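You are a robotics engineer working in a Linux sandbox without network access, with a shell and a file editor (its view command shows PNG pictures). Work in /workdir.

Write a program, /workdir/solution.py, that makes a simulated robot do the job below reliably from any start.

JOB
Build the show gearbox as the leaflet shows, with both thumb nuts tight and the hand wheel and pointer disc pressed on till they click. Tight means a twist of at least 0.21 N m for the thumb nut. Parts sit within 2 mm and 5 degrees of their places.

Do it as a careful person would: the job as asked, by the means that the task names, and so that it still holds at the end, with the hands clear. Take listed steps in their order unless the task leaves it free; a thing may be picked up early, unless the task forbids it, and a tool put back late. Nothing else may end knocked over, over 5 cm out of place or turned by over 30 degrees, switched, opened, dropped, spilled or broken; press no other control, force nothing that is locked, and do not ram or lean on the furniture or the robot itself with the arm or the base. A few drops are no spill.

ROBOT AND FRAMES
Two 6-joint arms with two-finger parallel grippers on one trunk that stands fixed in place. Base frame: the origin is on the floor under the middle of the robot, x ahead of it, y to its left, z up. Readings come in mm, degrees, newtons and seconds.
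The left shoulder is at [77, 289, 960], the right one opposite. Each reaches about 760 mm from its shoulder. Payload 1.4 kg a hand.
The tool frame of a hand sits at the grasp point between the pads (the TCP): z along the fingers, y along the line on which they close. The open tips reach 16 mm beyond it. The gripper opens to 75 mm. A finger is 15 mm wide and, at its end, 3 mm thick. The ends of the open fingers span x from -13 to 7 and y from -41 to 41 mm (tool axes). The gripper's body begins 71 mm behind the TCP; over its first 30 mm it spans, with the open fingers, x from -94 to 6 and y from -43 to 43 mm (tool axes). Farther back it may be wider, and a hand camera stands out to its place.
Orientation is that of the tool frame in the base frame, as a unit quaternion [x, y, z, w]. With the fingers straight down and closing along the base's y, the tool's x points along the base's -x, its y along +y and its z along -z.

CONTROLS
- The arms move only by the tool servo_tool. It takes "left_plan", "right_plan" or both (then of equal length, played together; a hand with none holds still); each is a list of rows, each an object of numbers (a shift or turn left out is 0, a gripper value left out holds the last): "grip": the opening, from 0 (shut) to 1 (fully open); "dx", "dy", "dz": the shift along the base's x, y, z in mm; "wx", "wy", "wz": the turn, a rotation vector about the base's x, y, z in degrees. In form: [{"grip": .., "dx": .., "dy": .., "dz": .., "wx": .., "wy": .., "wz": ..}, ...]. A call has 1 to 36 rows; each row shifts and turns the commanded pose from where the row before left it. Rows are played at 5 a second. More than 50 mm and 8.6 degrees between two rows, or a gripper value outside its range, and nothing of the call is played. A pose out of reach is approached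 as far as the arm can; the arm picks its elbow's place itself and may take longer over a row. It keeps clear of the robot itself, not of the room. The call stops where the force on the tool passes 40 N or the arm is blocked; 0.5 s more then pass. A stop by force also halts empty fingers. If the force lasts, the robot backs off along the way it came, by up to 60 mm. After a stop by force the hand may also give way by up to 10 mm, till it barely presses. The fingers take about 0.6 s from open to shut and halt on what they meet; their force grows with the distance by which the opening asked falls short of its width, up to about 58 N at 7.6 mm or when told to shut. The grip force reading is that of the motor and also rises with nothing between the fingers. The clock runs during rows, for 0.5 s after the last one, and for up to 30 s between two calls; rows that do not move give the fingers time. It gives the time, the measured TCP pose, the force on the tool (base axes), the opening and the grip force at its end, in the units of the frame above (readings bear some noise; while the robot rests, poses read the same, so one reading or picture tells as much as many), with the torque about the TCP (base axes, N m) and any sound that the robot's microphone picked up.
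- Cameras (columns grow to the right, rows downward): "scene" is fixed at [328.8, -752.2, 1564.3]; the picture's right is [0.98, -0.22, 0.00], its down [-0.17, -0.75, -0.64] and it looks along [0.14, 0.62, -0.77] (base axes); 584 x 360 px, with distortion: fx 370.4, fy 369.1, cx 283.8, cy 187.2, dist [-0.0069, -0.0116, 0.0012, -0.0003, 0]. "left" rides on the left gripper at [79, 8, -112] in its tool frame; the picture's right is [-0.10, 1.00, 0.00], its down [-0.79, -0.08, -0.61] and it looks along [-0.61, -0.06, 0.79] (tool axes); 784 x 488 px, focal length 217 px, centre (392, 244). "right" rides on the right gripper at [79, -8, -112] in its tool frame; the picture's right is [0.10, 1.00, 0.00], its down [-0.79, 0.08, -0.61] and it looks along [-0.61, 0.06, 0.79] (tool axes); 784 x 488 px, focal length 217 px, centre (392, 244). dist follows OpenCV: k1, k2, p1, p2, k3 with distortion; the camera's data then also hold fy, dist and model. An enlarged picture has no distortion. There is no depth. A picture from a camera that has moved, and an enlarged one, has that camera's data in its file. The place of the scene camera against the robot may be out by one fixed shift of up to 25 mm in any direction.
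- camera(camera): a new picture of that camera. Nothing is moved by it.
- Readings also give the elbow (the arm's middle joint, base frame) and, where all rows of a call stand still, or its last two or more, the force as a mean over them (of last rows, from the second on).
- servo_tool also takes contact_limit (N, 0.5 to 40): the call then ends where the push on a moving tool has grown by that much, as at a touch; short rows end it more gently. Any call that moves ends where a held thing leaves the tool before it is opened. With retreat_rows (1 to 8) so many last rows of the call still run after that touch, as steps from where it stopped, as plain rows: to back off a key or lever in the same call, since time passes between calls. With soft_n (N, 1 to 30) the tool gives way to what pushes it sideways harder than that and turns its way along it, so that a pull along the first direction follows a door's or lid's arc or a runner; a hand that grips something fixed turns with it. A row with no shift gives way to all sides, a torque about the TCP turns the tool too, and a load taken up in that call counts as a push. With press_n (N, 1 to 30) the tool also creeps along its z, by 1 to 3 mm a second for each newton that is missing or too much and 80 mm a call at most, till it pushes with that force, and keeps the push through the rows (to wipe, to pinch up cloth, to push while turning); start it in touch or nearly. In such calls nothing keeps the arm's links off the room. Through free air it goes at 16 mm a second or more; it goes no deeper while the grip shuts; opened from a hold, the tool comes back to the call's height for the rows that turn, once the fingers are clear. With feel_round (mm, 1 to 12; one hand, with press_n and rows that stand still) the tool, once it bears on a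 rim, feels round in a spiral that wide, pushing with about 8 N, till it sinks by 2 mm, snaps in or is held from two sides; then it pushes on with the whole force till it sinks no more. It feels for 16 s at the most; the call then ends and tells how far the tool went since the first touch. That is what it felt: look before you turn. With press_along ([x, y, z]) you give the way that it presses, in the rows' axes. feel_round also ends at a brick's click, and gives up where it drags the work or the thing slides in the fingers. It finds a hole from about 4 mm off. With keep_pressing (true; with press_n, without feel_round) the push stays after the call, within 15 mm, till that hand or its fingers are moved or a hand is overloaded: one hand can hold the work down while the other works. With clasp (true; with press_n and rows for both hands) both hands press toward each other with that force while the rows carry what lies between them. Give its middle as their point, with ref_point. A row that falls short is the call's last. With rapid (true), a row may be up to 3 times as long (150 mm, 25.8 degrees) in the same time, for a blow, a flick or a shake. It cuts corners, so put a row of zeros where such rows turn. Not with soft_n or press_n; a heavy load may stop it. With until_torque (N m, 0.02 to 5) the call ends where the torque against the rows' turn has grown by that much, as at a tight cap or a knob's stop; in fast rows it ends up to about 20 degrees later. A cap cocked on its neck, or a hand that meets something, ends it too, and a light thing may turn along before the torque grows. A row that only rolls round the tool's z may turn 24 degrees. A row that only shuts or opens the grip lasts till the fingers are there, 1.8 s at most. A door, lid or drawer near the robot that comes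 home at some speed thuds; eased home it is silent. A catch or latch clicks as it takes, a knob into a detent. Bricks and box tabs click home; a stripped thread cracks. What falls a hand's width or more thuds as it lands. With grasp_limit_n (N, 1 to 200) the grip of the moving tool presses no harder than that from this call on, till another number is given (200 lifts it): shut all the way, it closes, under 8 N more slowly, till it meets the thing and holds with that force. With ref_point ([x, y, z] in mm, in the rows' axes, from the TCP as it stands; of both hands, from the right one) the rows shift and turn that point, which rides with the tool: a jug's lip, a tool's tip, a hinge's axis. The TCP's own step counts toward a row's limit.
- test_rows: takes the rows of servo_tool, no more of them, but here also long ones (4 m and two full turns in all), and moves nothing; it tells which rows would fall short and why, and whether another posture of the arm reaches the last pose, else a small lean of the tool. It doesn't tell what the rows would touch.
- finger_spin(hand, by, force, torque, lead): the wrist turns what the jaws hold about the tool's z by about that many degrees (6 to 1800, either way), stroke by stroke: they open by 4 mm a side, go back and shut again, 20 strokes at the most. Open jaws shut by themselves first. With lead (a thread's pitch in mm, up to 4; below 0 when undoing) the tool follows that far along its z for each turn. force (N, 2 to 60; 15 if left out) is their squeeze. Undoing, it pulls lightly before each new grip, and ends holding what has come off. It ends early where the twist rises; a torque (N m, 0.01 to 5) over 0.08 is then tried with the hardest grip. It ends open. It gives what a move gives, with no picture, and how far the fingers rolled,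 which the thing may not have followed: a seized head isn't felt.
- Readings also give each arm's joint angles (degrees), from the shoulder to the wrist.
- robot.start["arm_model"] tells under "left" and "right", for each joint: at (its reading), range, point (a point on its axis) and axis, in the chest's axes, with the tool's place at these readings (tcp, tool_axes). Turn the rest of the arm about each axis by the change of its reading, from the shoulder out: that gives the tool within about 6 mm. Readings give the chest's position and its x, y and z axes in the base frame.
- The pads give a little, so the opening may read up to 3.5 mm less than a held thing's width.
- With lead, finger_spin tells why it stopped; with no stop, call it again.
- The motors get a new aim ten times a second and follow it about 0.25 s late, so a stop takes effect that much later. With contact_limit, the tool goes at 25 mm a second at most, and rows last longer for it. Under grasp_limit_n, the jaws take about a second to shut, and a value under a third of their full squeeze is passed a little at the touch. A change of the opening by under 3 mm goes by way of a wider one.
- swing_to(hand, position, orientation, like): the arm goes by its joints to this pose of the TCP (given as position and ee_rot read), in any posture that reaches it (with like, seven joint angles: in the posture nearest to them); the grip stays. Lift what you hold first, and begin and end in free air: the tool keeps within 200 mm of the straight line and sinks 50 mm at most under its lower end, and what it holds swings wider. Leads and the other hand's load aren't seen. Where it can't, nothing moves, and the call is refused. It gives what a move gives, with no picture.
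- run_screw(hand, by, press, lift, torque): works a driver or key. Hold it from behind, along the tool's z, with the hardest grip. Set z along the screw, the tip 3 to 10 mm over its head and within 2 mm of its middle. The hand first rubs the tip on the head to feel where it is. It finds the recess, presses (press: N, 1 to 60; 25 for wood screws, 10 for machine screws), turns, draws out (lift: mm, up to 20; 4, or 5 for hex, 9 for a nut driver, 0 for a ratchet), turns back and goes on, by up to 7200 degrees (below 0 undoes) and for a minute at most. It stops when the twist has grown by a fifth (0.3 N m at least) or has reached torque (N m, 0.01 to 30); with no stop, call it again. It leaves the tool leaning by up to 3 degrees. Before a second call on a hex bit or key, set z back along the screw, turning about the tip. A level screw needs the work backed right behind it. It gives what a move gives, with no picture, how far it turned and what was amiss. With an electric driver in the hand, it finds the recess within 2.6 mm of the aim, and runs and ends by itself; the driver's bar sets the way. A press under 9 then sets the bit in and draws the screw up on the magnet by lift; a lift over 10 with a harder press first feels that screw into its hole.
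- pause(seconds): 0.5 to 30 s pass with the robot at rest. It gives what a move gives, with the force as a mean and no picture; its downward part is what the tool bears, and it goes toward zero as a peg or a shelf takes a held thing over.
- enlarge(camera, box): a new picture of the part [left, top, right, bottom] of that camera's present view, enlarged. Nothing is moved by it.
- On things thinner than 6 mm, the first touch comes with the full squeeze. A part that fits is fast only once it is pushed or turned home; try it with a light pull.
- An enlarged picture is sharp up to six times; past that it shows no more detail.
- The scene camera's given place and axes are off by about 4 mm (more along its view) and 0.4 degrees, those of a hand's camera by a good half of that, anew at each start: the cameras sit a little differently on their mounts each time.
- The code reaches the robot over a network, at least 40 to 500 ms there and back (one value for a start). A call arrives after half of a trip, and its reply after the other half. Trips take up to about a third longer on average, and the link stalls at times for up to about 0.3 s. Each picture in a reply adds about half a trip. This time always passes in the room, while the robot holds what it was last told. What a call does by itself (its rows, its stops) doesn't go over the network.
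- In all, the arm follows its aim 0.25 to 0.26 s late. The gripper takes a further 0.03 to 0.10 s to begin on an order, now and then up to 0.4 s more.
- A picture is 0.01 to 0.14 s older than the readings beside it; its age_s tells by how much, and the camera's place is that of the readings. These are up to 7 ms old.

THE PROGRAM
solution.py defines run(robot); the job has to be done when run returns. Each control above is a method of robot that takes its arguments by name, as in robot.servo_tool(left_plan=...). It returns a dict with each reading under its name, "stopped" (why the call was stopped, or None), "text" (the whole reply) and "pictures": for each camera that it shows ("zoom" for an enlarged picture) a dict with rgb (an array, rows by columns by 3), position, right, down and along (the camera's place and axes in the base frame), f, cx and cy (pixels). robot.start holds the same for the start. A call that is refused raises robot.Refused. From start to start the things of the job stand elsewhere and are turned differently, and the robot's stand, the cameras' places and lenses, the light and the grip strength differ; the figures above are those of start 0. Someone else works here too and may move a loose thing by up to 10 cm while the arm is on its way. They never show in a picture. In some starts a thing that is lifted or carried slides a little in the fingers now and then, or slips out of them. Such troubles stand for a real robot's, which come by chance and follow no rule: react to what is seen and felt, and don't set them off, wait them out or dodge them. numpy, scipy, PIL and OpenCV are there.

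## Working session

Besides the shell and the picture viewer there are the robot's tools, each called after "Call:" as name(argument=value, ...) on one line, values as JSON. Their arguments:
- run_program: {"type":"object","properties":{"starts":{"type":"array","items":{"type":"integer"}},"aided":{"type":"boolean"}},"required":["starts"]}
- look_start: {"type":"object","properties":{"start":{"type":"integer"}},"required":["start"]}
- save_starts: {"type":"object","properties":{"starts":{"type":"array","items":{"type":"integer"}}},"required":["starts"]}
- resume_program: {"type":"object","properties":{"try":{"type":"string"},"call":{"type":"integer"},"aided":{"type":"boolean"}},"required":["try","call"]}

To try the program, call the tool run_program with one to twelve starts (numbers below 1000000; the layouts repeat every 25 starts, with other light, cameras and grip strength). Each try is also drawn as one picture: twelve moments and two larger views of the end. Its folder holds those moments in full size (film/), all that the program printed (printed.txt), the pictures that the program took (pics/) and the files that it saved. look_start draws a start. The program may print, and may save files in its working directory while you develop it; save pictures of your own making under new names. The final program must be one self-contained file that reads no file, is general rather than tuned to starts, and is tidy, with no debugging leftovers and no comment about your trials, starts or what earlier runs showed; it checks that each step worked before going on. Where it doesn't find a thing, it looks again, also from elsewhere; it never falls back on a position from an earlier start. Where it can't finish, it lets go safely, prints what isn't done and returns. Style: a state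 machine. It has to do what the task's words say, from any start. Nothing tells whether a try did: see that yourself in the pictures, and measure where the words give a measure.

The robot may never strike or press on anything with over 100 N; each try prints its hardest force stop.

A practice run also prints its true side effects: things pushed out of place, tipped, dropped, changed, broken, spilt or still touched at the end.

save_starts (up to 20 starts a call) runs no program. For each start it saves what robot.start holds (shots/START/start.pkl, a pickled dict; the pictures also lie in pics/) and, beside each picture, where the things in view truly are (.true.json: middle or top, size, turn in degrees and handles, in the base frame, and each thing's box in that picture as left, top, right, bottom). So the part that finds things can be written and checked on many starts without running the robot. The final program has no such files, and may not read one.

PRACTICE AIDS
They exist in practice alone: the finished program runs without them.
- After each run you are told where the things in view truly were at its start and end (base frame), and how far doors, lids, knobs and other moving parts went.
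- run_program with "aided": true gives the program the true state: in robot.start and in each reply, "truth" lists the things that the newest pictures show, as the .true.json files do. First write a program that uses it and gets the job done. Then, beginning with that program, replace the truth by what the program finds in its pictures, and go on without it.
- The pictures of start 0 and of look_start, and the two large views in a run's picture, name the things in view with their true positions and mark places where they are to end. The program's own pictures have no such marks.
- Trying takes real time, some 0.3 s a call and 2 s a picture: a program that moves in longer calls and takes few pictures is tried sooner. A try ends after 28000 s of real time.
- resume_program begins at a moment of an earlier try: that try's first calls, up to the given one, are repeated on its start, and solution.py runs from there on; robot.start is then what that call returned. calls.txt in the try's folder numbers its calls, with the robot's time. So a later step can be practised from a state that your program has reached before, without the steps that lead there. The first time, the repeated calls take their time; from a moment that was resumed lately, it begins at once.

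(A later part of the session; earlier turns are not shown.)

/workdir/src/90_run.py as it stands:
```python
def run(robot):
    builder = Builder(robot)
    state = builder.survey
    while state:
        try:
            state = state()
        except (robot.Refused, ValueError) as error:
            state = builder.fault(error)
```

```bash
cd /workdir && cat src/10_geometry.py src/20_arm.py
```

```text
"""Builds the show gearbox with two soft arms and their hand cameras.

The arms first survey the bench and calibrate themselves from the pictures. A state
machine then takes the leaflet's steps in order: look, grasp, carry, align, seat, check.
Lengths are in mm, angles in degrees unless noted, and poses are 4 x 4 matrices.
"""
import functools
import itertools
import re
from dataclasses import dataclass, replace

import cv2
import numpy as np
from scipy import ndimage
from scipy.linalg import block_diag
from scipy.spatial import ConvexHull
from scipy.spatial.transform import Rotation

# ---------------------------------------------------------------- geometry

UP = np.array([0.0, 0.0, 1.0])
BENCH = 740.0


def pose(position=(0, 0, 0), rotation=np.eye(3)):
    out = np.eye(4)
    out[:3, :3] = rotation
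    out[:3, 3] = position
    return out


def turn(vector):
    """Rotation matrix of a rotation vector in degrees."""
    return cv2.Rodrigues(np.radians(np.asarray(vector, float)))[0]


def turn_of(rotation):
    return Rotation.from_matrix(rotation[..., :3, :3]).as_rotvec(degrees=True)


def inverse(frame):
    return np.linalg.inv(frame)


def apply(frame, points):
    return np.asarray(points, float) @ frame[:3, :3].T + frame[:3, 3]


def shifted(frame, shift):
    return pose(frame[:3, 3] + shift, frame[:3, :3])


def nudged(frame, step):
    """The frame shifted by step[:3] and turned about its own origin by step[3:]."""
    return pose(frame[:3, 3] + step[:3], turn(step[3:]) @ frame[:3, :3])


def difference(goal, frame):
    """The step that nudges frame to goal."""
    return np.r_[goal[:3, 3] - frame[:3, 3], turn_of(goal[:3, :3] @ frame[:3, :3].T)]


def turn_about(point, vector):
    rotation = turn(vector)
    return pose(point - rotation @ point, rotation)


def norm(vectors):
    return np.linalg.norm(vectors, axis=-1)


def unit(vectors):
    return vectors / np.maximum(norm(vectors), 1e-9)[..., None]


def skew(vectors):
    return np.cross(np.eye(3), vectors[..., None, :])


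def wrap(angle, period=360.0):
    return (angle + period / 2) % period - period / 2


def heading(vector):
    return np.degrees(np.arctan2(vector[1], vector[0]))


def lean_of(frame):
    return np.degrees(np.arccos(np.clip(frame[2, 2], -1, 1)))


def turn_between(start, end):
    """The shortest rotation vector that takes one direction to another."""
    axis = np.cross(start, end)
    return unit(axis) * np.degrees(np.arctan2(norm(axis), start @ end))


def hand_rotation(yaw, tilt):
    """Fingers down, closing level, then tilted to point outward along the heading yaw."""
    return turn([0, 0, yaw]) @ turn([0, -tilt, 0]) @ np.diag([-1.0, 1.0, -1.0])


def hand_angles(tool):
    """The yaw and tilt of a hand whose fingers close about level."""
    return heading(tool[:3, 1]) - 90, np.degrees(np.arctan2(-tool[2, 0], -tool[2, 2]))


class View:
    """A picture with its pinhole model; frame is the camera's pose in the room."""

    def __init__(self, picture):
        self.rgb = np.ascontiguousarray(picture["rgb"], np.uint8)
        axes = np.c_[picture["right"], picture["down"], picture["along"]]
        self.read = pose(picture["position"], Rotation.from_matrix(axes).as_matrix())
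        self.frame = self.read
        self.focal = float(picture["f"])
        self.centre = np.array([picture["cx"], picture["cy"]]) - 0.5
        self.size = np.array(self.rgb.shape[1::-1])
        self.arm = self.joints = self.play = self.opening = self.read_mount = None
        self.cache = {}

    @property
    def eye(self):
        return self.frame[:3, 3]

    @property
    def tool(self):
        return self.frame @ inverse(self.arm.mount())

    def project(self, points):
        """Pixels and depths of room points."""
        local = (np.asarray(points, float) - self.eye) @ self.frame[:3, :3]
        depth = local[..., 2]
        return self.centre + self.focal * local[..., :2] / np.maximum(depth, 1)[..., None], depth

    def shows(self, pixels, depth, margin=1.0):
        return (depth > 15) & ((pixels >= margin) & (pixels <= self.size - 1 - margin)).all(-1)

    def rays(self, pixels):
        flat = (np.asarray(pixels, float) - self.centre) / self.focal
        return np.concatenate([flat, np.ones(flat.shape[:-1] + (1,))], -1) @ self.frame[:3, :3].T


def sample(image, pixels):
    """Bilinear values of an image at an array of pixel positions of any shape."""
    count, width = pixels.size // 2, 1024
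    grid = np.zeros((-(-max(count, 1) // width) * width, 2), np.float32)
    grid[:count] = np.clip(pixels.reshape(-1, 2), -10, 10000)
    values = cv2.remap(image, grid.reshape(-1, width, 2), None, cv2.INTER_LINEAR,
                       borderMode=cv2.BORDER_REPLICATE)
    return values.reshape((-1,) + image.shape[2:])[:count].reshape(pixels.shape[:-1] + image.shape[2:])
# ---------------------------------------------------------------- the arms

FULL_OPENING = 75.0
STILL = np.zeros(6)
PAD, WRIST = np.array([-1.0, 0.0, 7.0]), np.array([-44.0, 0.0, -200.0])
LINK_MASSES = np.array([0.0, 1.3, 1.0, 0.45, 0.4, 0.7])
JOINT_PLAY = np.array([0.10, 0.02, 0.02, 0.0, 0.07, 0.03])
JOINT_LAG = np.array([0.10, 0.32, 0.20, 0.18, 0.14, 0.14])  # by which friction keeps a joint behind its command
# What calibration finds for an arm: joint offsets, sag of joints 2 to 5 in degrees per N m,
# shift and turn of the arm's foot, and turn of the camera on its mount.
ERROR_MEAN = np.r_[np.zeros(6), 0.045, 0.015, 0.34, 0.48, np.zeros(9)]
ERROR_SPREAD = np.r_[1.5, 1.0, 1.0, 3.0, 3.0, 3.0, 0.02, 0.02, 0.12, 0.12,
                     10.0, 10.0, 10.0, 0.7, 0.7, 0.01, 0.2, 0.2, 0.2]


class Arm:
    """One arm: its kinematics, its calibrated errors and its moves in true room coordinates."""

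    def __init__(self, robot, side):
        self.robot, self.side = robot, side
        self.outward = 1.0 if side == "left" else -1.0
        start = robot.start
        model = start["arm_model"][side]
        chest = pose(start["chest position"], np.array(start["chest axes"]).T)
        self.used = [k for k, axis in enumerate(model["axis"]) if any(axis)]
        self.axes = unit(np.array(model["axis"])[self.used] @ chest[:3, :3].T)
        self.points = apply(chest, np.array(model["point"])[self.used])
        self.zero = np.array(model["at"])[self.used]
        self.limits = np.array(model["range"])[self.used]
        tool_axes = Rotation.from_matrix(np.array(model["tool_axes"]).T).as_matrix()
        self.zero_tool = chest @ pose(model["tcp"], tool_axes)
        self.foot = self.points[0]
        self.lens = View(start["pictures"][side])
        self.read_mount = inverse(self.zero_tool) @ self.lens.read
        self.mount_shift = np.zeros(3)
        self.errors = ERROR_MEAN.copy()
        self.joints, self.clicked, self.barred = self.zero, False, []
        self.play, self.lag, self.lead, self.strain = np.zeros((4, 6))
        self.update(start)

    # Kinematics.

    def chain(self, joints):
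        """Tool pose, joint axes and points on them for these joint angles."""
        frame, axes, points = np.eye(4), np.empty((6, 3)), np.empty((6, 3))
        for k in range(6):
            axes[k], points[k] = frame[:3, :3] @ self.axes[k], apply(frame, self.points[k])
            frame = frame @ turn_about(self.points[k], self.axes[k] * (joints[k] - self.zero[k]))
        return frame @ self.zero_tool, axes, points

    def jacobian(self, joints, point=None):
        """Step of a point that rides on the tool, per degree of each joint."""
        tool, axes, points = self.chain(joints)
        point = tool[:3, 3] if point is None else point
        return np.c_[np.radians(np.cross(axes, point - points)), axes].T

    def solve(self, tool):
        """Joint angles for a tool pose, elbow up, or None if the links are too short."""
        joints = np.array([heading(apply(tool, WRIST) - self.foot) * self.axes[0, 2], 35, 80, 50, 90, 0])
        for _ in range(25):
            miss = difference(tool, self.chain(joints)[0])
            if np.abs(miss).max() < 0.01:
                return joints
            step = np.linalg.lstsq(self.jacobian(joints), miss, rcond=1e-4)[0]
            joints = joints + step * min(1.0, 35 / np.abs(step).max())
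            joints[2] = max(joints[2], 16.0)
        return None

    def may_reach(self, tool):
        """A quick test of a pose: not too far, the camera clear of the robot's body, and not failed before."""
        wrist, tip, camera = apply(tool, [WRIST, PAD, self.read_mount[:3, 3]]) - self.foot
        by_trunk = camera[0] < 145 and camera[1] * self.outward < 210 and camera[2] < -30
        by_shoulder = norm(tip[:2]) < 210 and abs(wrap(heading(camera) - heading(tip))) > 15
        return (norm(wrist[:2]) < 590 and not by_trunk and not by_shoulder
                and all(norm(difference(tool, other)) > 5 for other in self.barred))

    def yaw_at(self, tool):
        """The hand's heading, counted so that the wrist can turn straight from one value to another."""
        ahead = heading(tool[:3, 3] - self.foot)
        return ahead + wrap(hand_angles(tool)[0] - ahead)

    def slack(self, tool):
        """Degrees that the tightest joint has to spare at this true tool pose; below 0: out of reach."""
        joints = self.solve(inverse(self.foot_error(self.errors)) @ tool)
        if joints is None:
            return -90.0
        joints = joints - self.errors[:6]
        return min(np.min(joints - self.limits[:, 0]), np.min(self.limits[:, 1] - joints), (joints[2] - 20) / 2)

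    def within_reach(self, tool):
        """The pose, shifted level toward the middle of the arm's range as far as it has to be."""
        offset = (tool[:3, 3] - self.foot) * [1, 1, 0]
        poses = (shifted(tool, share * (360 * unit(offset) - offset)) for share in np.linspace(0, 1, 21))
        return next((each for each in poses if self.slack(each) > 0.5), tool)

    # Readings against truth.

    def foot_error(self, errors):
        return shifted(turn_about(self.foot, errors[13:16]), errors[10:13])

    def correction(self, joints, play, errors):
        """The motion that takes a pose as it is read to where it truly is."""
        tool, axes, points = self.chain(joints)
        middles = np.r_[(points[:4] + points[1:5]) / 2, [points[5], apply(tool, [-35, 0, -90])]]
        weights = LINK_MASSES[:, None] * -9.81e-3 * UP
        loads = [np.cross(middles[k:] - points[k], weights[k:]).sum(0) @ axes[k] for k in range(1, 5)]
        bent = joints + play + errors[:6] + np.r_[0, errors[6:10] * loads, 0]
        return self.foot_error(errors) @ self.chain(bent)[0] @ inverse(tool)

    def mount(self, errors=None):
        errors = self.errors if errors is None else errors
        return turn_about(PAD, errors[16:19]) @ shifted(self.read_mount, self.mount_shift)

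    def camera_frame(self, view, errors):
        tool = view.read @ inverse(self.read_mount)
        return self.correction(view.joints, view.play, errors) @ tool @ self.mount(errors)

    def as_read(self, tool):
        """The readings of pose and joints at which the tool truly has this pose."""
        read = inverse(self.correction(self.joints, 0, self.errors)) @ tool
        if norm(difference(read, self.read)) < 15:
            joints = self.joints + np.linalg.solve(self.jacobian(self.joints), difference(read, self.read))
            return inverse(self.correction(joints, self.play, self.errors)) @ tool, joints
        joints = self.solve(inverse(self.foot_error(self.errors)) @ tool)
        joints = self.joints if joints is None else joints - self.errors[:6]
        return inverse(self.correction(joints, 0, self.errors)) @ tool, joints

    @property
    def tool(self):
        return self.correction(self.joints, self.play, self.errors) @ self.read

    def update(self, reply):
        def reading(name):
            return np.array(reply[f"{self.side}_{name}"], float)

        joints = reading("joint angles")[self.used]
        self.play = np.clip(self.play - (joints - self.joints), -JOINT_PLAY, JOINT_PLAY)
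        self.joints = joints
        self.read = pose(reading("position"), Rotation.from_quat(reading("ee_rot")).as_matrix())
        self.force = reading("mean force" if f"{self.side}_mean force" in reply else "contact_force")
        self.twist, self.opening = float(reading("torque")[2]), float(reading("opening"))
        self.clicked |= bool(re.search("heard:.*(snap|click)", reply["text"]))
        self.reply = reply  # dev
        return reply

    # Moves and pictures.

    def play_rows(self, steps, opening=None, **options):
        """Plays steps of the commanded pose; False if they were cut short."""
        rows = [dict(zip(("dx", "dy", "dz", "wx", "wy", "wz"), map(float, step))) for step in steps]
        if opening is not None:
            rows[0]["grip"] = float(np.clip(opening / FULL_OPENING, 0, 1))
        aim = functools.reduce(nudged, steps, nudged(self.read, self.strain))
        for first in range(0, len(rows), 36):
            reply = self.update(self.robot.servo_tool(**{f"{self.side}_plan": rows[first:first + 36]}, **options))
            if reply["stopped"] or "out of reach" in reply["text"]:
                self.lag, self.lead, self.strain = np.zeros((3, 6))
                return False
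        self.strain = difference(aim, self.read)
        return True

    def move(self, *tools, stride=40.0, swing=8.0, settle=0, **options):
        """Goes through true tool poses in straight lines, leading each joint by its lag."""
        steps, at, self.strain = [], self.read, self.strain + self.lead
        for tool in tools:
            goal, joints = self.as_read(tool)
            slope, step = self.jacobian(joints), difference(goal, at)
            self.lag = np.clip(self.lag + 2 * np.linalg.solve(slope, step), -JOINT_LAG, JOINT_LAG)
            step, self.lead, at = step + slope @ self.lag - self.lead, slope @ self.lag, goal
            count = int(max(norm(step[:3]) / stride, norm(step[3:]) / swing)) + 1
            steps += [step / count] * count
        self.strain = self.strain - self.lead
        return self.play_rows(steps + [STILL] * settle, **options)

    def rise(self, height, **options):
        return self.move(self.within_reach(shifted(self.tool, height * UP)), **options)

    def steer(self, goal, drop):
        """Goes down by a step and takes off most of the miss from the line above a tool pose."""
        step = 0.7 * difference(goal, self.tool)
        step[2] = -drop
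        return self.move(nudged(self.tool, step), stride=5, swing=4)

    @property
    def bearing(self):
        """Whether the tool has come down on something since its strain was last set to zero."""
        return self.strain[2] < (-7 if self.force[2] > 3 else -13)

    def home_in(self, goal, point, tolerance):
        """Comes down onto a tool pose in shrinking steps, till a point of the tool is at its place."""
        self.strain = STILL
        for _ in range(9):
            miss = apply(self.tool, point) - apply(goal, point)
            note("   home", miss, difference(goal, self.tool)[3:], self.force, self.opening)  # dev
            if norm(miss[:2]) < tolerance and -2.2 < miss[2] < 1.5 or self.bearing:
                break
            drop = 0.8 * miss[2] - 3 if miss[2] > 7 else 0.0 if -2.2 < miss[2] < 0 else miss[2]
            if not self.steer(goal, drop):
                break
        return norm(apply(goal, point) - apply(self.tool, point)) < 3.5

    def relax(self):
        """Takes back what the command has gained on the tool, and any push that is left."""
        for _ in range(5):
            count = int(norm(self.strain) / 8) + 1
            self.play_rows([-self.strain / count] * count)
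            if self.force[2] < 3.5:
                break
            self.strain = np.r_[-1.5 * self.force[2] * UP, 0, 0, 0]
        self.strain = STILL

    def press(self, force):
        """Pushes straight down for three seconds; the robot takes the push off afterwards."""
        self.play_rows([STILL] * 15, press_n=force, press_along=[0, 0, -1])
        self.strain = STILL

    def grip(self, opening):
        self.play_rows([STILL], opening)

    def look(self, points=None, zoom=6.0):
        """A picture from the hand camera: the whole view, or enlarged round some room points."""
        if points is None:
            picture = self.robot.camera(camera=self.side)["pictures"][self.side]
        else:
            self.lens.frame = self.tool @ self.mount()
            picture = self.robot.enlarge(camera=self.side, box=box_round(self.lens, points, zoom))["pictures"]["zoom"]
        view = View(picture)
        view.arm, view.joints, view.play, view.opening = self, self.joints, self.play, self.opening
        view.frame, view.read_mount = self.camera_frame(view, self.errors), inverse(self.read) @ view.read
        return view


def box_round(view, points, zoom):
    """The box of a view, of the view's own shape, that holds these points."""
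    pixels = np.clip(view.project(points)[0], 0, view.size)
    low, high = pixels.min(0), pixels.max(0)
    size = view.size * np.clip(((high - low) / view.size).max(), 1 / zoom, 1)
    corner = np.clip((low + high - size) / 2, 0, view.size - size)
    return [int(round(value)) for value in np.r_[corner, corner + size]]
```

```bash
cd /workdir && cat src/60_plan.py src/45_catalogue.py
```

```text
# ---------------------------------------------------------------- planning

FINGERTIP = block((-3, 6.3), (0, 3), (12, 15.8))
FINGER_SKIN = np.concatenate([skin(*each) for each in zip([FINGERTIP] + finger(1), (2, 2.5, 4, 5, 7))])
CAMERA = pose([79, 0, -112], turn([0, -38, 0]))
BODY_SKIN = np.concatenate([skin(block((-97, 10), (-48, 48), (-100, -66)), 8),
                            skin(apply(CAMERA, block((-15, 15), (-25, 25), (-15, 15))), 5),
                            skin(block((0, 60), (-12, 12), (-120, -104)), 6)])


def hand_skin(opening):
    one = FINGER_SKIN + [0, opening / 2, 0]
    return np.r_[one, one * [1, -1, 1], BODY_SKIN]


class Terrain:
    """The heights of all that stands on the bench, in 1 mm cells, and the same grown sideways by margins."""

    MARGINS, TRUNK, TALLEST_PART = (0, 1.5, 3, 5, 8, 14), (150, 400), PINION.shape.height

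    def __init__(self, things, bench):
        heights, self.free = (cells.repeat(2, 0).repeat(2, 1) for cells in (bench.heights(), bench.free))
        solids = [apply(thing.frame, solid) for thing in things for solid in thing.kind.shape.solids]
        for corners in sorted(solids, key=lambda corners: corners[:, 2].max()):
            outline = cv2.convexHull(np.int32((corners[:, :2] - Mosaic.CORNER)[:, ::-1] * 16))
            cv2.fillConvexPoly(heights, outline, int(np.clip(corners[:, 2].max() - BENCH, 0, 255)), shift=4)
        self.maps = [cv2.dilate(heights, np.uint8(np.hypot(*np.mgrid[-14:15, -14:15]) <= margin))
                     for margin in self.MARGINS]

    def headroom(self, points, level):
        """How far the lowest of these points is above the terrain, grown by that level's margin."""
        cells = np.clip(np.int32(points[:, :2] - Mosaic.CORNER + 0.5), 0, np.array(self.maps[0].shape) - 1)
        return np.min(points[:, 2] - BENCH - self.maps[level][cells[:, 0], cells[:, 1]])

    def clearance(self, points):
        """The greatest margin that these points keep; below 0 if they touch something."""
        if ((points[:, 0] < self.TRUNK[0]) & (np.abs(points[:, 1]) < self.TRUNK[1])).any():
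            return -1
        return max([-1] + [margin for level, margin in enumerate(self.MARGINS) if self.headroom(points, level) > 0])

    def above(self, tool, points):
        """The tool pose raised until these points of the tool are well clear of everything."""
        return shifted(tool, max(10 - self.headroom(apply(tool, points), -2), 0) * UP)

    def route(self, arm, goal, points):
        """Tool poses up to the goal that take these points of the tool over all in between."""
        start = arm.tool
        swing = arm.yaw_at(goal) - arm.yaw_at(start)
        step = difference(turn_about(goal[:3, 3], -swing * UP) @ goal, start)
        count = int(max(norm(step[:2]) / 10, (abs(swing) + norm(step[3:])) / 4)) + 1
        poses = [nudged(nudged(start, share * step), np.r_[0, 0, 0, share * swing * UP])
                 for share in np.linspace(0, 1, count + 1)]
        needed = np.array([tool[2, 3] + 14 - self.headroom(apply(tool, points), -1) for tool in poses])
        if norm(step[:2]) > 40:
            lowest = np.array([(points @ tool[2, :3]).min() for tool in poses])
            needed = np.maximum(needed, BENCH + self.TALLEST_PART + 12 - lowest)
        needed = ndimage.maximum_filter1d(needed, 9)
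        needed = np.minimum(np.maximum.accumulate(needed), np.maximum.accumulate(needed[::-1])[::-1])
        lifted = [shifted(tool, max(height - tool[2, 3], 0) * UP) for tool, height in zip(poses, needed)]
        return [arm.within_reach(tool) for tool in lifted[:-1:3] + [lifted[-1], goal]]

    def free_spots(self, radius):
        """Well spread spots of the bench before the robot that have this much room, the roomiest first."""
        room, spots = ndimage.distance_transform_edt(self.free & (self.maps[0] == 0)), []

        def room_at(spot):
            return room[tuple(np.int32(spot[:2] - Mosaic.CORNER))]

        for spot in sorted(grid(([10, 0, 0], 10), ([0, 10, 0], 36)) + [380, 0, BENCH], key=room_at, reverse=True):
            if room_at(spot) > radius and all(norm(spot - other) > 90 for other in spots):
                spots.append(spot)
        return spots


def grasp_pose(kind, frame, yaw, tilt):
    """The tool pose whose pads are on a part's axis, the fingertips as far along it as its kind asks."""
    rotation = hand_rotation(yaw, tilt)
    axis, tips = frame[:3, 2], (FINGERTIP - PAD) @ rotation.T
    pad = apply(frame, kind.tips * UP) - (tips @ axis).min() * axis
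    floor = BENCH if kind is BRIDGE else max(apply(frame, kind.shape.corners)[:, 2].min(), BENCH)
    pad[2] = max(pad[2], floor + 1 - tips[:, 2].min())
    return pose(pad - rotation @ PAD, rotation)


def grasps(kind, frame):
    """Pairs of a pose that the part may be said to have and hand headings that all hold it alike."""
    if kind is BRIDGE:
        return [(frame, heading(frame[:3, 0]) + np.array([0, 180]))]
    if lean_of(frame) < 10:
        return [(frame, np.arange(0, 360, 10))]
    frames = [frame] + [turn_about(apply(frame, kind.shape.middle), 180 * UP) @ frame] * (kind in REVERSIBLE)
    return [(each, [heading(side * frame[:3, 2])]) for each in frames for side in (-1, 1)]


def spun(kind, frame, step):
    return [turn_about(apply(frame, kind.shape.middle), angle * UP) @ frame for angle in range(0, 360, step)]


@dataclass
class Plan:
    """One move of a part: the arm, the part's pose in its tool frame, and the poses between which it goes."""
    cost: float = np.inf
    arm: Arm = None
    hold: np.ndarray = None
    source: np.ndarray = None
    target: np.ndarray = None
    to_seat: bool = True

    def __lt__(self, other):
        return self.cost < other.cost


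class Planner:
    """Finds the grasps for one part that keep best clear of other things and of the joints' limits."""

    TILTS = (12, 20, 4, 28, -5, 34, 39, -15, 44, 48, 52, -27, -35, -41)

    def __init__(self, arms, kind, terrain):
        self.arms, self.kind, self.terrain = arms, kind, terrain

    def cheapest(self, arm, tools, gap, rise, bound=np.inf):
        """The cost and the pose of the best of these for a hand open by a gap a side; None if all pass the bound."""
        def awkwardness(tool):
            yaw, tilt = hand_angles(tool)
            return (wrap(yaw - heading(tool[:3, 3] - arm.foot)) / 60) ** 2 + ((tilt - 12) / 20) ** 2

        best, points = None, hand_skin(self.kind.width + 2 * gap)
        for tool in sorted(filter(arm.may_reach, tools), key=awkwardness):
            cost = awkwardness(tool)
            clearance = self.terrain.clearance(apply(tool, points)) if cost < bound else -1
            cost += 30 / (1 + clearance) ** 1.5 if clearance >= 0 else np.inf
            slack = min(arm.slack(tool), arm.slack(shifted(tool, rise * UP))) if cost < bound else -1
            if slack > 1 and cost + 12 / slack < bound:
                bound, best = cost + 12 / slack, tool
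        return bound, best

    def delivery(self, arm, hold, targets, rise, bound=np.inf):
        cost, tool = self.cheapest(arm, [target @ inverse(hold) for target in targets], 3, rise, bound)
        return Plan() if tool is None else Plan(cost, arm, hold, target=tool @ hold)

    def pickings(self, source):
        """For each way to hold the part: the arm, the part's pose and the tool poses that give that hold."""
        for tilt, arm, (frame, yaws) in itertools.product(self.TILTS, self.arms, grasps(self.kind, source)):
            yield arm, frame, [grasp_pose(self.kind, frame, yaw, tilt) for yaw in yaws]

    def can_pick(self, source, bound):
        return any(self.cheapest(arm, tools, 6, 50, bound)[0] < bound for arm, _, tools in self.pickings(source))

    def move(self, source, targets, rise=50):
        """The best way to take the part in one go to any of the targets."""
        best = Plan()
        for arm, frame, tools in self.pickings(source):
            cost, tool = self.cheapest(arm, tools, 6, 50, best.cost)
            if tool is not None:
                plan = self.delivery(arm, inverse(tool) @ frame, targets, rise, best.cost - cost)
                best = min(best, replace(plan, cost=cost + plan.cost, source=frame))
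        return best

    def stops(self, frame):
        """Lists of poses at free spots of the bench: upright, or leaning as the part does now."""
        shape = self.kind.shape
        foot = np.r_[apply(frame, shape.middle)[:2], apply(frame, shape.corners)[:, 2].min()]
        for spot in self.terrain.free_spots(shape.ball[1] + 8):
            yield spun(self.kind, pose(spot), 15)
            if lean_of(frame) > 10:
                yield from ([each] for each in spun(self.kind, shifted(frame, spot - foot), 60))

    def toward(self, source, seats, rise):
        """The first move toward a seat: straight there, or to a stop on the bench if that is much easier."""
        best = self.move(source, seats, rise)
        for stops in self.stops(source) if best.cost > 12 + lean_of(source) / 6 else ():
            first = self.move(source, stops)
            if first.cost + 8 < best.cost:
                onward = self.move(first.target, seats, rise).cost
                if onward == np.inf and lean_of(first.target) > 10:
                    onward = 10 + self.move(first.target, spun(self.kind, standing(first.target), 15)).cost
                best = min(best, replace(first, cost=first.cost + onward + 5, to_seat=False))
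        return best

    def stroke(self, frame):
        """The arm and its tool poses, clockwise, for the longest easy turn of an upright part."""
        runs = []
        for tilt, arm in itertools.product(self.TILTS[:4], self.arms):
            tools = [grasp_pose(self.kind, frame, heading(frame[:3, 3] - arm.foot) + yaw, tilt)
                     for yaw in range(64, -65, -8)]
            gains = [(10 - self.cheapest(arm, [tool], 6, 40, 10)[0], tool) for tool in tools]
            for _, run in itertools.groupby(gains, key=lambda pair: pair[0] > 0):
                gain, poses = zip(*run)
                runs.append((sum(gain), arm, poses))
        gain, arm, poses = max(runs, key=lambda run: run[0])
        return arm, poses if gain > 0 else ()
# ---------------------------------------------------------------- the hand and the kit

# Cross-sections of a finger: z and the range of x in the tool frame, and the range outward from its pad.
FINGER_SECTIONS = ((13.7, (-4.7, 6.3), (0, 2.5)), (-12, (-30.7, 6.8), (0.2, 7)), (-20, (-39, 6.8), (0.6, 10.3)),
                   (-49, (-72, 6.8), (2, 22)), (-69, (-95, 6.8), (2, 22)))


def finger(side, offset=0.0, pieces=4):
    sections = [block(xs, side * (offset + np.array(ys)), [z]) for z, xs, ys in FINGER_SECTIONS]
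    return [np.concatenate(sections[k:k + 2]) for k in range(pieces)]


FINGERS = {side: Shape(finger(side), spacing=5) for side in (-1, 1)}
PALM = Shape([block((-94, 7), (-45, 45), (-100, -69)), drum(38, -230, -100, x=-44)], spacing=12)


def hand_bodies(tool, opening):
    return [(PALM, tool)] + [(shape, tool @ pose([0, side * opening / 2, 0])) for side, shape in FINGERS.items()]


@dataclass(eq=False)
class Kind:
    """A kind of part, standing on the origin of its frame."""
    name: str
    colour: str
    shape: Shape
    width: float = 0.0   # across the grip
    tips: float = 0.0    # height down to which the fingertips reach
    spins: tuple = ()    # (step, count) of the turns that tell how it is turned; none if it is round
    leans: tuple = ()    # leans of its axis at which it rests when it has fallen over
    raised: float = 0.0  # height of the stand on which it is laid out

    def skin(self):
        return skin(self.shape.corners, 5)

    def resting(self, lean):
        """Its pose when it rests at this lean on the plane z = 0, with its middle over the origin."""
        rotation = turn([0, lean, 0])
        return pose(-np.r_[(rotation @ self.shape.middle)[:2], (self.shape.corners @ rotation[2]).min()], rotation)


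def tube(radius, height):
    return Shape([drum(radius, 0, height, 0.5)], [(0, 4.3, height, 0.9)])


def sleeved_gear(teeth, height):
    return Shape(gear(teeth, 0, 11.5) + [drum(8, 1, height, 1.0)], [(0, 4.15, height, 0)])


DECK, STUD, SHAFTS = 16.0, 108.0, (-60.0, -20.0, 20.0, 60.0)
SMALL_TOOTH, BIG_TOOTH = (360 / 66, 6), (360 / 126, 6)
DOUBLE_GEAR = Shape(gear(21, 0, 11.3) + gear(11, 11.3, 24), [(0, 4.15, 24, 0)])

BASE = Kind("base", "grey", Shape(
    [block((-125, 125), (-45, 45), (0, DECK))] + [np.r_[drum(4, 1, 71, x=x), ring(2.6, 73, x)] for x in (-STUD, STUD)],
    [(x, 4.1, DECK, 1.0) for x in SHAFTS], [ring(6.5, DECK, x, -36) for x in SHAFTS], 2), spins=((180, 2),))
HOLDER = Kind("shaft holder", "grey", Shape([block((-75, 75), (-20, 20), (0, 22))], spacing=2))
FULL_HOLDER = Kind("holder with the shafts", "grey", Shape(
    [HOLDER.shape.corners] + [drum(4, 5, 63, 0.9, x) for x in SHAFTS], spacing=2))
SHAFT = Kind("shaft", "grey", Shape([drum(4, 0, 58, 0.9)]), 8, 38, leans=(90,), raised=5)
SHORT = Kind("short spacer", "red", tube(8, 12.5), 16, 1.5, leans=(90,))
LONG = Kind("long spacer", "red", tube(8, 25), 16, 8, leans=(90,))
PINION = Kind("input pinion", "grey", sleeved_gear(11, 64), 16, 42, (SMALL_TOOTH,), (99,))
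BLUE = Kind("blue double gear", "blue", DOUBLE_GEAR, 31, 13, (BIG_TOOTH, (360 / 21, 21)), (134, 180))
YELLOW = Kind("yellow double gear", "yellow", DOUBLE_GEAR, 31, 13, (BIG_TOOTH, (360 / 21, 21)), (134, 180))
OUTPUT = Kind("output gear", "grey", sleeved_gear(21, 39), 16, 21, (BIG_TOOTH,), (127,))
PILLAR = Kind("pillar", "grey", tube(10, 38), 20, 20, leans=(90,))
BRIDGE = Kind("bridge plate", "grey", Shape(
    [block((-122, 122), (-18, 18), (0, 6))],
    [(side * x, radius, 6, 0.8) for side in (-1, 1) for x, radius in ((20, 4.5), (60, 11), (STUD, 4.5))],
    spacing=2), 36, -6, raised=12)
BUSH = Kind("bush", "brass", Shape([drum(14, 5.5, 13.5), drum(10.8, 0, 7, 0.8)], [(0, 8.3, 13.5, 0)]),
            28, 6.5, leans=(56, 90, 180))
NUT = Kind("thumb nut", "grey", Shape([knurled(13.1, 4.5, 14.8), drum(9, 0, 4.5)], [(0, 4.3, 14.8, 0)],
                                      [ring(13.1, 14.8)]), 28, 3, leans=(47, 90, 180))
WHEEL = Kind("hand wheel", "green", Shape([knurled(25.2, 10, 20), drum(12, 0, 10), drum(5, 17, 40, 1.0, 17)], [],
                                          [ring(25.2, 20)]), 52, 5, ((15, 24),), (37,))
POINTER = Kind("pointer disc", "orange", Shape([drum(21, 10, 19.5, 1.0), drum(12, 0, 10)]), 42, 5,
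               leans=(49, 90, 180))
REST = Kind("bridge rest", "grey", Shape([block((x - 5, x + 5), (-25, 25), (0, 12)) for x in (-85, 85)]
                                         + [block((-80, 80), (-5, 5), (0, 3))], spacing=5))
REVERSIBLE = (SHAFT, SHORT, LONG, PILLAR)
DRIVEN_BY = {BLUE: PINION, YELLOW: BLUE, OUTPUT: YELLOW}


@dataclass(frozen=True)
class Step:
    """What is done with a part, and its place in the frame of the base."""
    action: str
    kind: Kind
    x: float
    seat: float   # height of its foot when it is home
    entry: float  # height of its foot when it first meets its hole or pin


S1, S2, S3, S4 = SHAFTS
SHAFT_FOOT, THREAD_TOP, STUD_TOP, THREAD_PITCH = 5.0, 67.3, 73.0, 1.25
SHAFT_TOP, BRIDGE_TOP, SLEEVE_TOP = SHAFT_FOOT + 58, DECK + 44, DECK + 64
STEPS = (
    *(Step("fit", SHAFT, x, SHAFT_FOOT, DECK) for x in SHAFTS),
    Step("fit", SHORT, S3, DECK, SHAFT_TOP), Step("fit", LONG, S4, DECK, SHAFT_TOP),
    Step("fit", PINION, S1, DECK, SHAFT_TOP), Step("fit", BLUE, S2, DECK, SHAFT_TOP),
    Step("fit", YELLOW, S3, DECK + 12.5, SHAFT_TOP),
    Step("fit", SHORT, S2, DECK + 24, SHAFT_TOP), Step("fit", OUTPUT, S4, DECK + 25, SHAFT_TOP),
    *(Step("fit", PILLAR, x, DECK, STUD_TOP) for x in (-STUD, STUD)),
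    Step("fit", BRIDGE, 0.0, DECK + 38, STUD_TOP),
    *(Step("fit", BUSH, x, BRIDGE_TOP - 5.5, SLEEVE_TOP) for x in (S1, S4)),
    *(Step(action, NUT, x, seat, STUD_TOP) for x in (-STUD, STUD)
      for action, seat in (("fit", THREAD_TOP), ("tighten", BRIDGE_TOP))),
    *(Step("press on", kind, x, SLEEVE_TOP - 10, SLEEVE_TOP) for kind, x in ((WHEEL, S1), (POINTER, S4))),
)
```

```bash
cd /workdir && cat src/70_machine.py src/90_run.py | head -330
```

```text
# ---------------------------------------------------------------- the state machine

# Poses of the left hand from which the bench is surveyed: x, y, z, heading and tilt. The right hand mirrors them.
SURVEY = ((300, 470, 930, 20, 0), (430, 450, 920, 5, 18), (330, 400, 910, -45, 8), (480, 320, 925, -10, 17),
          (310, 290, 885, 5, 30), (260, 210, 930, -55, 0), (390, 170, 880, 20, 20), (560, 160, 920, -15, 35),
          (290, 80, 930, 0, 0), (390, 30, 870, -50, 32), (350, -30, 905, -15, 15), (530, -40, 890, -30, 42))
SURVEY_CHANGES = ((0, 0, 0, 0, 0), (0, 30, 10, -15, 3), (-10, -20, 0, 15, 3))
FINGERTIPS = block((-15, 12), (-47, 47), (-25, 24))
LANDMARKS = [BASE, BRIDGE, SHORT, SHORT, LONG, BUSH, BUSH, POINTER]
PECKS = ((0, 0, 0), (0, 0, 0), (1.1, 0, 4), (-0.55, 0.95, -4), (-0.55, -0.95, 0))  # x, y and a gear's spin
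TIGHT = 0.35       # N m beyond the wrist's own friction
MOST_SETBACKS = 8  # in one step


class Builder:
    """Each state is a method that does its work, checks it and returns the next state."""

    def __init__(self, robot):
        self.arms = [Arm(robot, side) for side in ("left", "right")]
        self.arm, self.steps, self.things, self.bench = self.arms[0], list(STEPS), [], Bench()
        self.part = self.plan = self.hold = None
        self.surveys = self.setbacks = 0
        self.calibrated = self.fastened = self.in_doubt = False

    @property
    def step(self):
        return self.steps[0]

    @property
    def idle_arm(self):
        return self.arms[1 - self.arms.index(self.arm)]

    @property
    def others(self):
        return [thing for thing in self.things if thing is not self.part]

    @property
    def base(self):
        return self.known(BASE)

    def known(self, kind):
        return next((thing for thing in self.things if thing.kind is kind), None)

    def loose(self, kind):
        return [thing for thing in self.things if thing.kind is kind and not thing.placed]

    def terrain(self):
        return Terrain(self.things if self.hold is None else self.others, self.bench)

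    def setback(self, trouble, state):
        print(f"{self.step.kind.name}: {trouble}")
        note("SETBACK", self.step.kind.name, trouble)  # dev
        self.setbacks += 1
        return state if self.setbacks <= MOST_SETBACKS else self.put_aside

    def fault(self, error):
        """After a refused call or a fit that has no solution: empties the hand and begins the step again."""
        if not self.steps or self.setbacks > 2 * MOST_SETBACKS:
            return self.report
        return self.setback(error, self.put_aside)

    # Going places.

    def go_above(self, arm, tool, opening=None):
        """Takes a hand, with what it holds, over everything to a safe height above a pose."""
        terrain, points = self.terrain(), hand_skin(arm.opening)
        if opening is not None:
            points = np.r_[points, hand_skin(opening), hand_skin((opening + arm.opening) / 2)]
        if self.hold is not None and arm is self.arm:
            points = np.r_[points, apply(self.hold, self.part.kind.skin)]
        route = terrain.route(arm, terrain.above(tool, points), points)
        if opening is not None and route[0][2, 3] > arm.tool[2, 3] + 8:
            arm.move(route[0], stride=15)
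        return arm.move(*route, stride=33, settle=2, opening=opening)

    def park(self, arm):
        """Takes an arm aside, to where its camera sees the base past its fingers."""
        place = np.array([270, 440 * arm.outward, 950])
        yaw = heading(self.base.middle - place) + 55 * arm.outward if self.base else 0
        goal = pose(place, hand_rotation(yaw, 5))
        for _ in range(3):
            if norm(difference(goal, arm.tool)) > 25:
                self.go_above(arm, goal, 8)

    def withdraw(self):
        """Lifts the hand straight out from between things."""
        arm, points = self.arm, hand_skin(self.arm.opening)
        if self.hold is not None:
            points = np.r_[points, apply(self.hold, self.part.kind.skin)]
        arm.move(arm.within_reach(self.terrain().above(arm.tool, points)), stride=8, settle=2)

    def let_go(self):
        self.arm.relax()
        self.arm.grip(self.part.kind.width + 6)
        self.hold = None
        self.withdraw()

    # Finding the parts.

    def survey(self):
        """Photographs the bench with both hands and takes stock; the first time, it calibrates the arms too."""
        views, change = [], SURVEY_CHANGES[self.surveys % len(SURVEY_CHANGES)]
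        self.surveys, self.in_doubt = self.surveys + 1, False
        self.park(self.arm)
        self.park(self.idle_arm)
        for arm in self.arms:
            own, fingertips = [], []
            for k, (x, y, z, yaw, tilt) in enumerate(np.add(SURVEY, change)):
                self.go_above(arm, pose([x, y * arm.outward, z], hand_rotation(yaw * arm.outward, tilt)), FULL_OPENING)
                own.append(arm.look())
                if k % 3 == 2 and not self.calibrated:
                    fingertips.append(arm.look(apply(arm.tool, FINGERTIPS)))
            self.park(arm)
            if fingertips:
                calibrate_mount(arm, own, fingertips)
            arm.bench_colour = bench_colour(own)
            views += own
        if not self.calibrated:
            self.calibrated = self.calibrate(views)
            if not self.calibrated:
                self.things = []
                for arm in self.arms:
                    arm.errors = ERROR_MEAN
                return self.setback("the base and the kit aren't made out", self.survey)
        self.take_stock(views)
        note("found", *(f"{t.kind.name} {t.middle.round()} {t.merit:.2f};" for t in self.things if not t.placed))  # dev
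        keep_views(views, self)  # dev
        return self.choose

    def calibrate(self, views):
        if not calibrate_by_spots(self.arms, views):
            return False
        calibrate_by_things(self.arms, views, find(Mosaic(views, 12), LANDMARKS, [], 9), (4, 3, 2, 1.2))
        self.things = find(Mosaic(views, 17), [BASE, BRIDGE, FULL_HOLDER], [])
        self.things += find(Mosaic(views, 9), [kind for kind in self.missing() if not kind.raised], self.things)
        if not self.base or len(self.things) < 10:
            return False
        calibrate_by_things(self.arms, views, self.things, (2, 1.2, 0.7, 0.7))
        note("errors", *(f"{a.errors} {a.mount_shift}" for a in self.arms))  # dev
        self.bench.outline(Mosaic(views, 0))
        self.base.placed = True
        if holder := self.known(FULL_HOLDER):
            holder.kind = HOLDER
        if bridge := self.known(BRIDGE):
            self.things.append(Thing(REST, standing(bridge.frame)))
        return True

    def missing(self):
        """The kinds of the parts that are still to be put on and whose whereabouts aren't known."""
        needed = [step.kind for step in self.steps if step.action != "tighten"]
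        return [kind for kind in dict.fromkeys(needed) for _ in range(needed.count(kind) - len(self.loose(kind)))]

    def shift_assembly(self, frame):
        motion = frame @ inverse(self.base.frame)
        for thing in self.things:
            if thing.placed:
                thing.frame = motion @ thing.frame

    def take_stock(self, views):
        """Forgets the things that have gone from their places and seeks all that are missing."""
        base, mosaic = self.base, Mosaic(views, 9)
        note("stock", *(f"{t.kind.name} {support_for(t, views, self.things):.2f};" for t in self.things if not t.placed or t is base))  # dev
        self.things = [thing for thing in self.things
                       if thing.placed or thing.kind is REST or support_for(thing, views, self.things) > SEEN]
        if support_for(base, views, self.things) < SEEN:
            for found in find(mosaic, [BASE], [thing for thing in self.things if not thing.placed]):
                self.shift_assembly(min(spun(BASE, found.frame, 180), key=lambda frame: abs(self.spin_of(frame))))
        if not self.known(HOLDER):
            self.things += find(mosaic, [HOLDER], self.things)
        for holder, x in itertools.product(self.loose(HOLDER), SHAFTS):
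            shaft = Thing(SHAFT, standing(holder.frame @ pose([x, 0, 0]), SHAFT.raised))
            if (SHAFT in self.missing() and not any(overlap(shaft, other) for other in self.loose(SHAFT))
                    and support_for(shaft, views, self.things) > SEEN):
                self.things.append(shaft)
        known = [thing for thing in self.things if thing.kind is not REST]
        self.things += find_strays(mosaic, self.missing(), known, self.bench.free)
        self.bench.account_for(self.things)
        for bridge, rest in zip(self.loose(BRIDGE), self.loose(REST)):
            if bridge.frame[2, 3] > BENCH + BRIDGE.raised / 2:
                rest.frame = standing(bridge.frame)
        if self.step.kind in self.missing():
            seat, half = self.seat(), (self.step.entry - self.step.seat) / 2
            views = views_of(views, seat[:3, 3], 8)
            fit = locate(self.step.kind, shifted(seat, half * UP), views, 1, half, self.things)
            note("on its axis", difference(fit.frame, seat), fit.support)  # dev
            if fit.support > SEEN and self.on_axis(fit.frame):
                self.things.append(Thing(self.step.kind, fit.frame))

    # Picking a part up.

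    def place(self, step, spin=0.0):
        return self.base.frame @ pose([step.x, 0, step.seat], turn(spin * UP))

    def seat(self, spin=0.0):
        """The pose in which the step's part belongs, at the spin nearest to this one that fits what is built."""
        kind = self.step.kind
        if kind is BRIDGE:
            spin -= wrap(spin, 180)
        if kind in DRIVEN_BY:
            spin -= wrap(spin + self.spin_of(self.known(DRIVEN_BY[kind]).frame) * 11 / 21, 360 / 21)
        return self.place(self.step, spin)

    def spin_of(self, frame):
        return heading(self.base.frame[:3, :3].T @ frame[:3, 0])

    def on_axis(self, frame):
        """Whether a part at this pose is already on the step's pin or in its hole."""
        x, y, z = apply(inverse(self.base.frame), frame[:3, 3])
        return np.hypot(x - self.step.x, y) < 3 and self.step.seat - 3 < z < self.step.entry and lean_of(frame) < 10

    def parts_by_ease(self):
        """The loose parts that suit this step, first the one that leaves the least stretching for all of them."""
        kind = self.step.kind
        if begun := [part for part in self.loose(kind) if self.on_axis(part.frame)]:
            return begun
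        places = [apply(self.base.frame, [step.x, 0, 0]) for step in self.steps
                  if (step.kind, step.action) == (kind, self.step.action)]

        def stretching(parts):
            return sum(min(norm(part.middle - arm.foot) ** 6 + norm(place - arm.foot) ** 6 for arm in self.arms)
                       for part, place in zip(parts, places))

        return dict.fromkeys(parts[0] for parts in sorted(itertools.permutations(self.loose(kind)), key=stretching))

    def early_fetches(self):
        """Far parts that the gearbox would cut off by the time of their turn, with plans to bring them nearer."""
        for kind, k in {step.kind: k for k, step in enumerate(self.steps) if step.action != "tighten"}.items():
            built = [Thing(step.kind, self.place(step)) for step in self.steps[:k]]
            used_up = {step.kind for step in self.steps[:k]}
            left = [thing for thing in self.things if thing.placed or thing.kind not in used_up | {kind}]
            for part in self.loose(kind):
                if k and min(norm((part.middle - arm.foot)[:2]) for arm in self.arms) > 550:
                    later = Planner(self.arms, kind, Terrain(built + left, self.bench))
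                    if not later.can_pick(part.frame, 16):
                        stops = (stops for stops in later.stops(part.frame) if later.can_pick(stops[0], 2))
                        plan = self.planner(part).move(part.frame, sum(itertools.islice(stops, 6), []))
                        yield replace(plan, to_seat=False), part

    def planner(self, part):
        others = [thing for thing in self.things if thing is not part]
        return Planner(self.arms, part.kind, Terrain(others, self.bench))

    def best_plan(self):
        for plan, part in self.early_fetches():
            if plan.cost < 20:
                return plan, part
        step, best = self.step, (Plan(), None)
        seats = spun(step.kind, self.seat(), 180 if step.kind is BRIDGE else 15)
        for part in self.parts_by_ease():
            if best[0].cost > 10:
                plan = self.planner(part).toward(part.frame, [part.frame] if self.on_axis(part.frame) else seats,
                                                 step.entry - step.seat + 25)
                best = (plan, part) if plan < best[0] else best
        return best

    def choose(self):
        """Picks the part to move next, and the arm and grasp for it."""
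        checkpoint(self)  # dev
        if not self.steps or self.setbacks > MOST_SETBACKS:
            return self.finish
        if self.in_doubt:
            return self.survey
        if self.step.action == "tighten":
            return self.tighten
        if not self.loose(self.step.kind):
            return self.setback("not found", self.survey)
        self.plan, self.part = self.best_plan()
        if not self.part:
            self.things = [thing for thing in self.things if thing not in self.loose(self.step.kind)]
            return self.setback("no grasp reaches it", self.survey)
        self.arm, self.part.frame = self.plan.arm, self.plan.source
        note("plan", self.part.kind.name, self.part.middle, self.arm.side, *(np.array(hand_angles(f @ inverse(self.plan.hold))) for f in (self.plan.source, self.plan.target)), self.plan.cost, "" if self.plan.to_seat else ("RELAY", self.plan.target[:3, 3], lean_of(self.plan.target)))  # dev
        return self.approach

    def approach(self):
        """Goes over the part and checks that it is still there."""
        part, arm, shape = self.part, self.arm, self.part.kind.shape
        self.park(self.idle_arm)
        if not self.go_above(arm, part.frame @ inverse(self.plan.hold), min(part.kind.width + 30, FULL_OPENING)):
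            return self.give_up_grasp()
        view, hiding = arm.look(part.box(10)), in_the_way(self.others)
        fit = search(shape, [part.frame], [view], box_grid(0.5, 4, 0), hiding)
        fit = refine(shape, fit.frame, [view], spread(1.0, 0.4, 1.0 if part.kind is SHAFT else 0.2, 3), hiding,
                     part.frame, shape.middle)
        note("hover", difference(fit.frame, part.frame), fit.support)  # dev
        sketch("hover", [view], [(shape, fit.frame)], hiding)  # dev
        if fit.support < SEEN:
            self.things.remove(part)
            return self.setback("not where it was", self.survey)
        part.frame = fit.frame
        return self.grasp

    def holding(self):
        return -4.5 < self.arm.opening - self.part.kind.width < 2

    def give_up_grasp(self):
        self.arm.barred.append(self.part.frame @ inverse(self.plan.hold))
        self.arm.relax()
        self.withdraw()
        return self.setback("the hand doesn't get there", self.choose if self.setbacks % 2 == 0 else self.survey)

    def grasp(self):
        part, arm = self.part, self.arm
        arm.grip(part.kind.width + 12)
        if not arm.home_in(part.frame @ inverse(self.plan.hold), PAD, 1.2):
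            return self.give_up_grasp()
        hold = inverse(arm.tool) @ part.frame  # dev
        arm.grip(0)
        note("grasp", arm.opening, arm.reply[arm.side + "_grasp_force"], arm.force, difference(inverse(arm.tool) @ part.frame, hold))  # dev
        if not self.holding():
            return self.lost
        hold = inverse(arm.tool) @ part.frame
        self.hold = shifted(hold, [0, -apply(hold, part.kind.tips * UP)[1], 0])
        if self.plan.to_seat:
            self.plan.target = self.seat(self.spin_of(self.plan.target))
        return self.insert if self.plan.to_seat and self.on_axis(part.frame) else self.carry

    def carry(self):
        arm = self.arm
        arrived = arm.rise(26, stride=7) and self.go_above(arm, self.tool_for(self.depth()))
        note("carried", arm.opening, arm.force, self.offset())  # dev
        if not self.holding():
            return self.lost
        return self.align if arrived else self.setback("the way with it is barred", self.put_aside)

    def lost(self):
        self.let_go()
        self.things.remove(self.part)
        return self.setback("it isn't in the fingers", self.survey)
```

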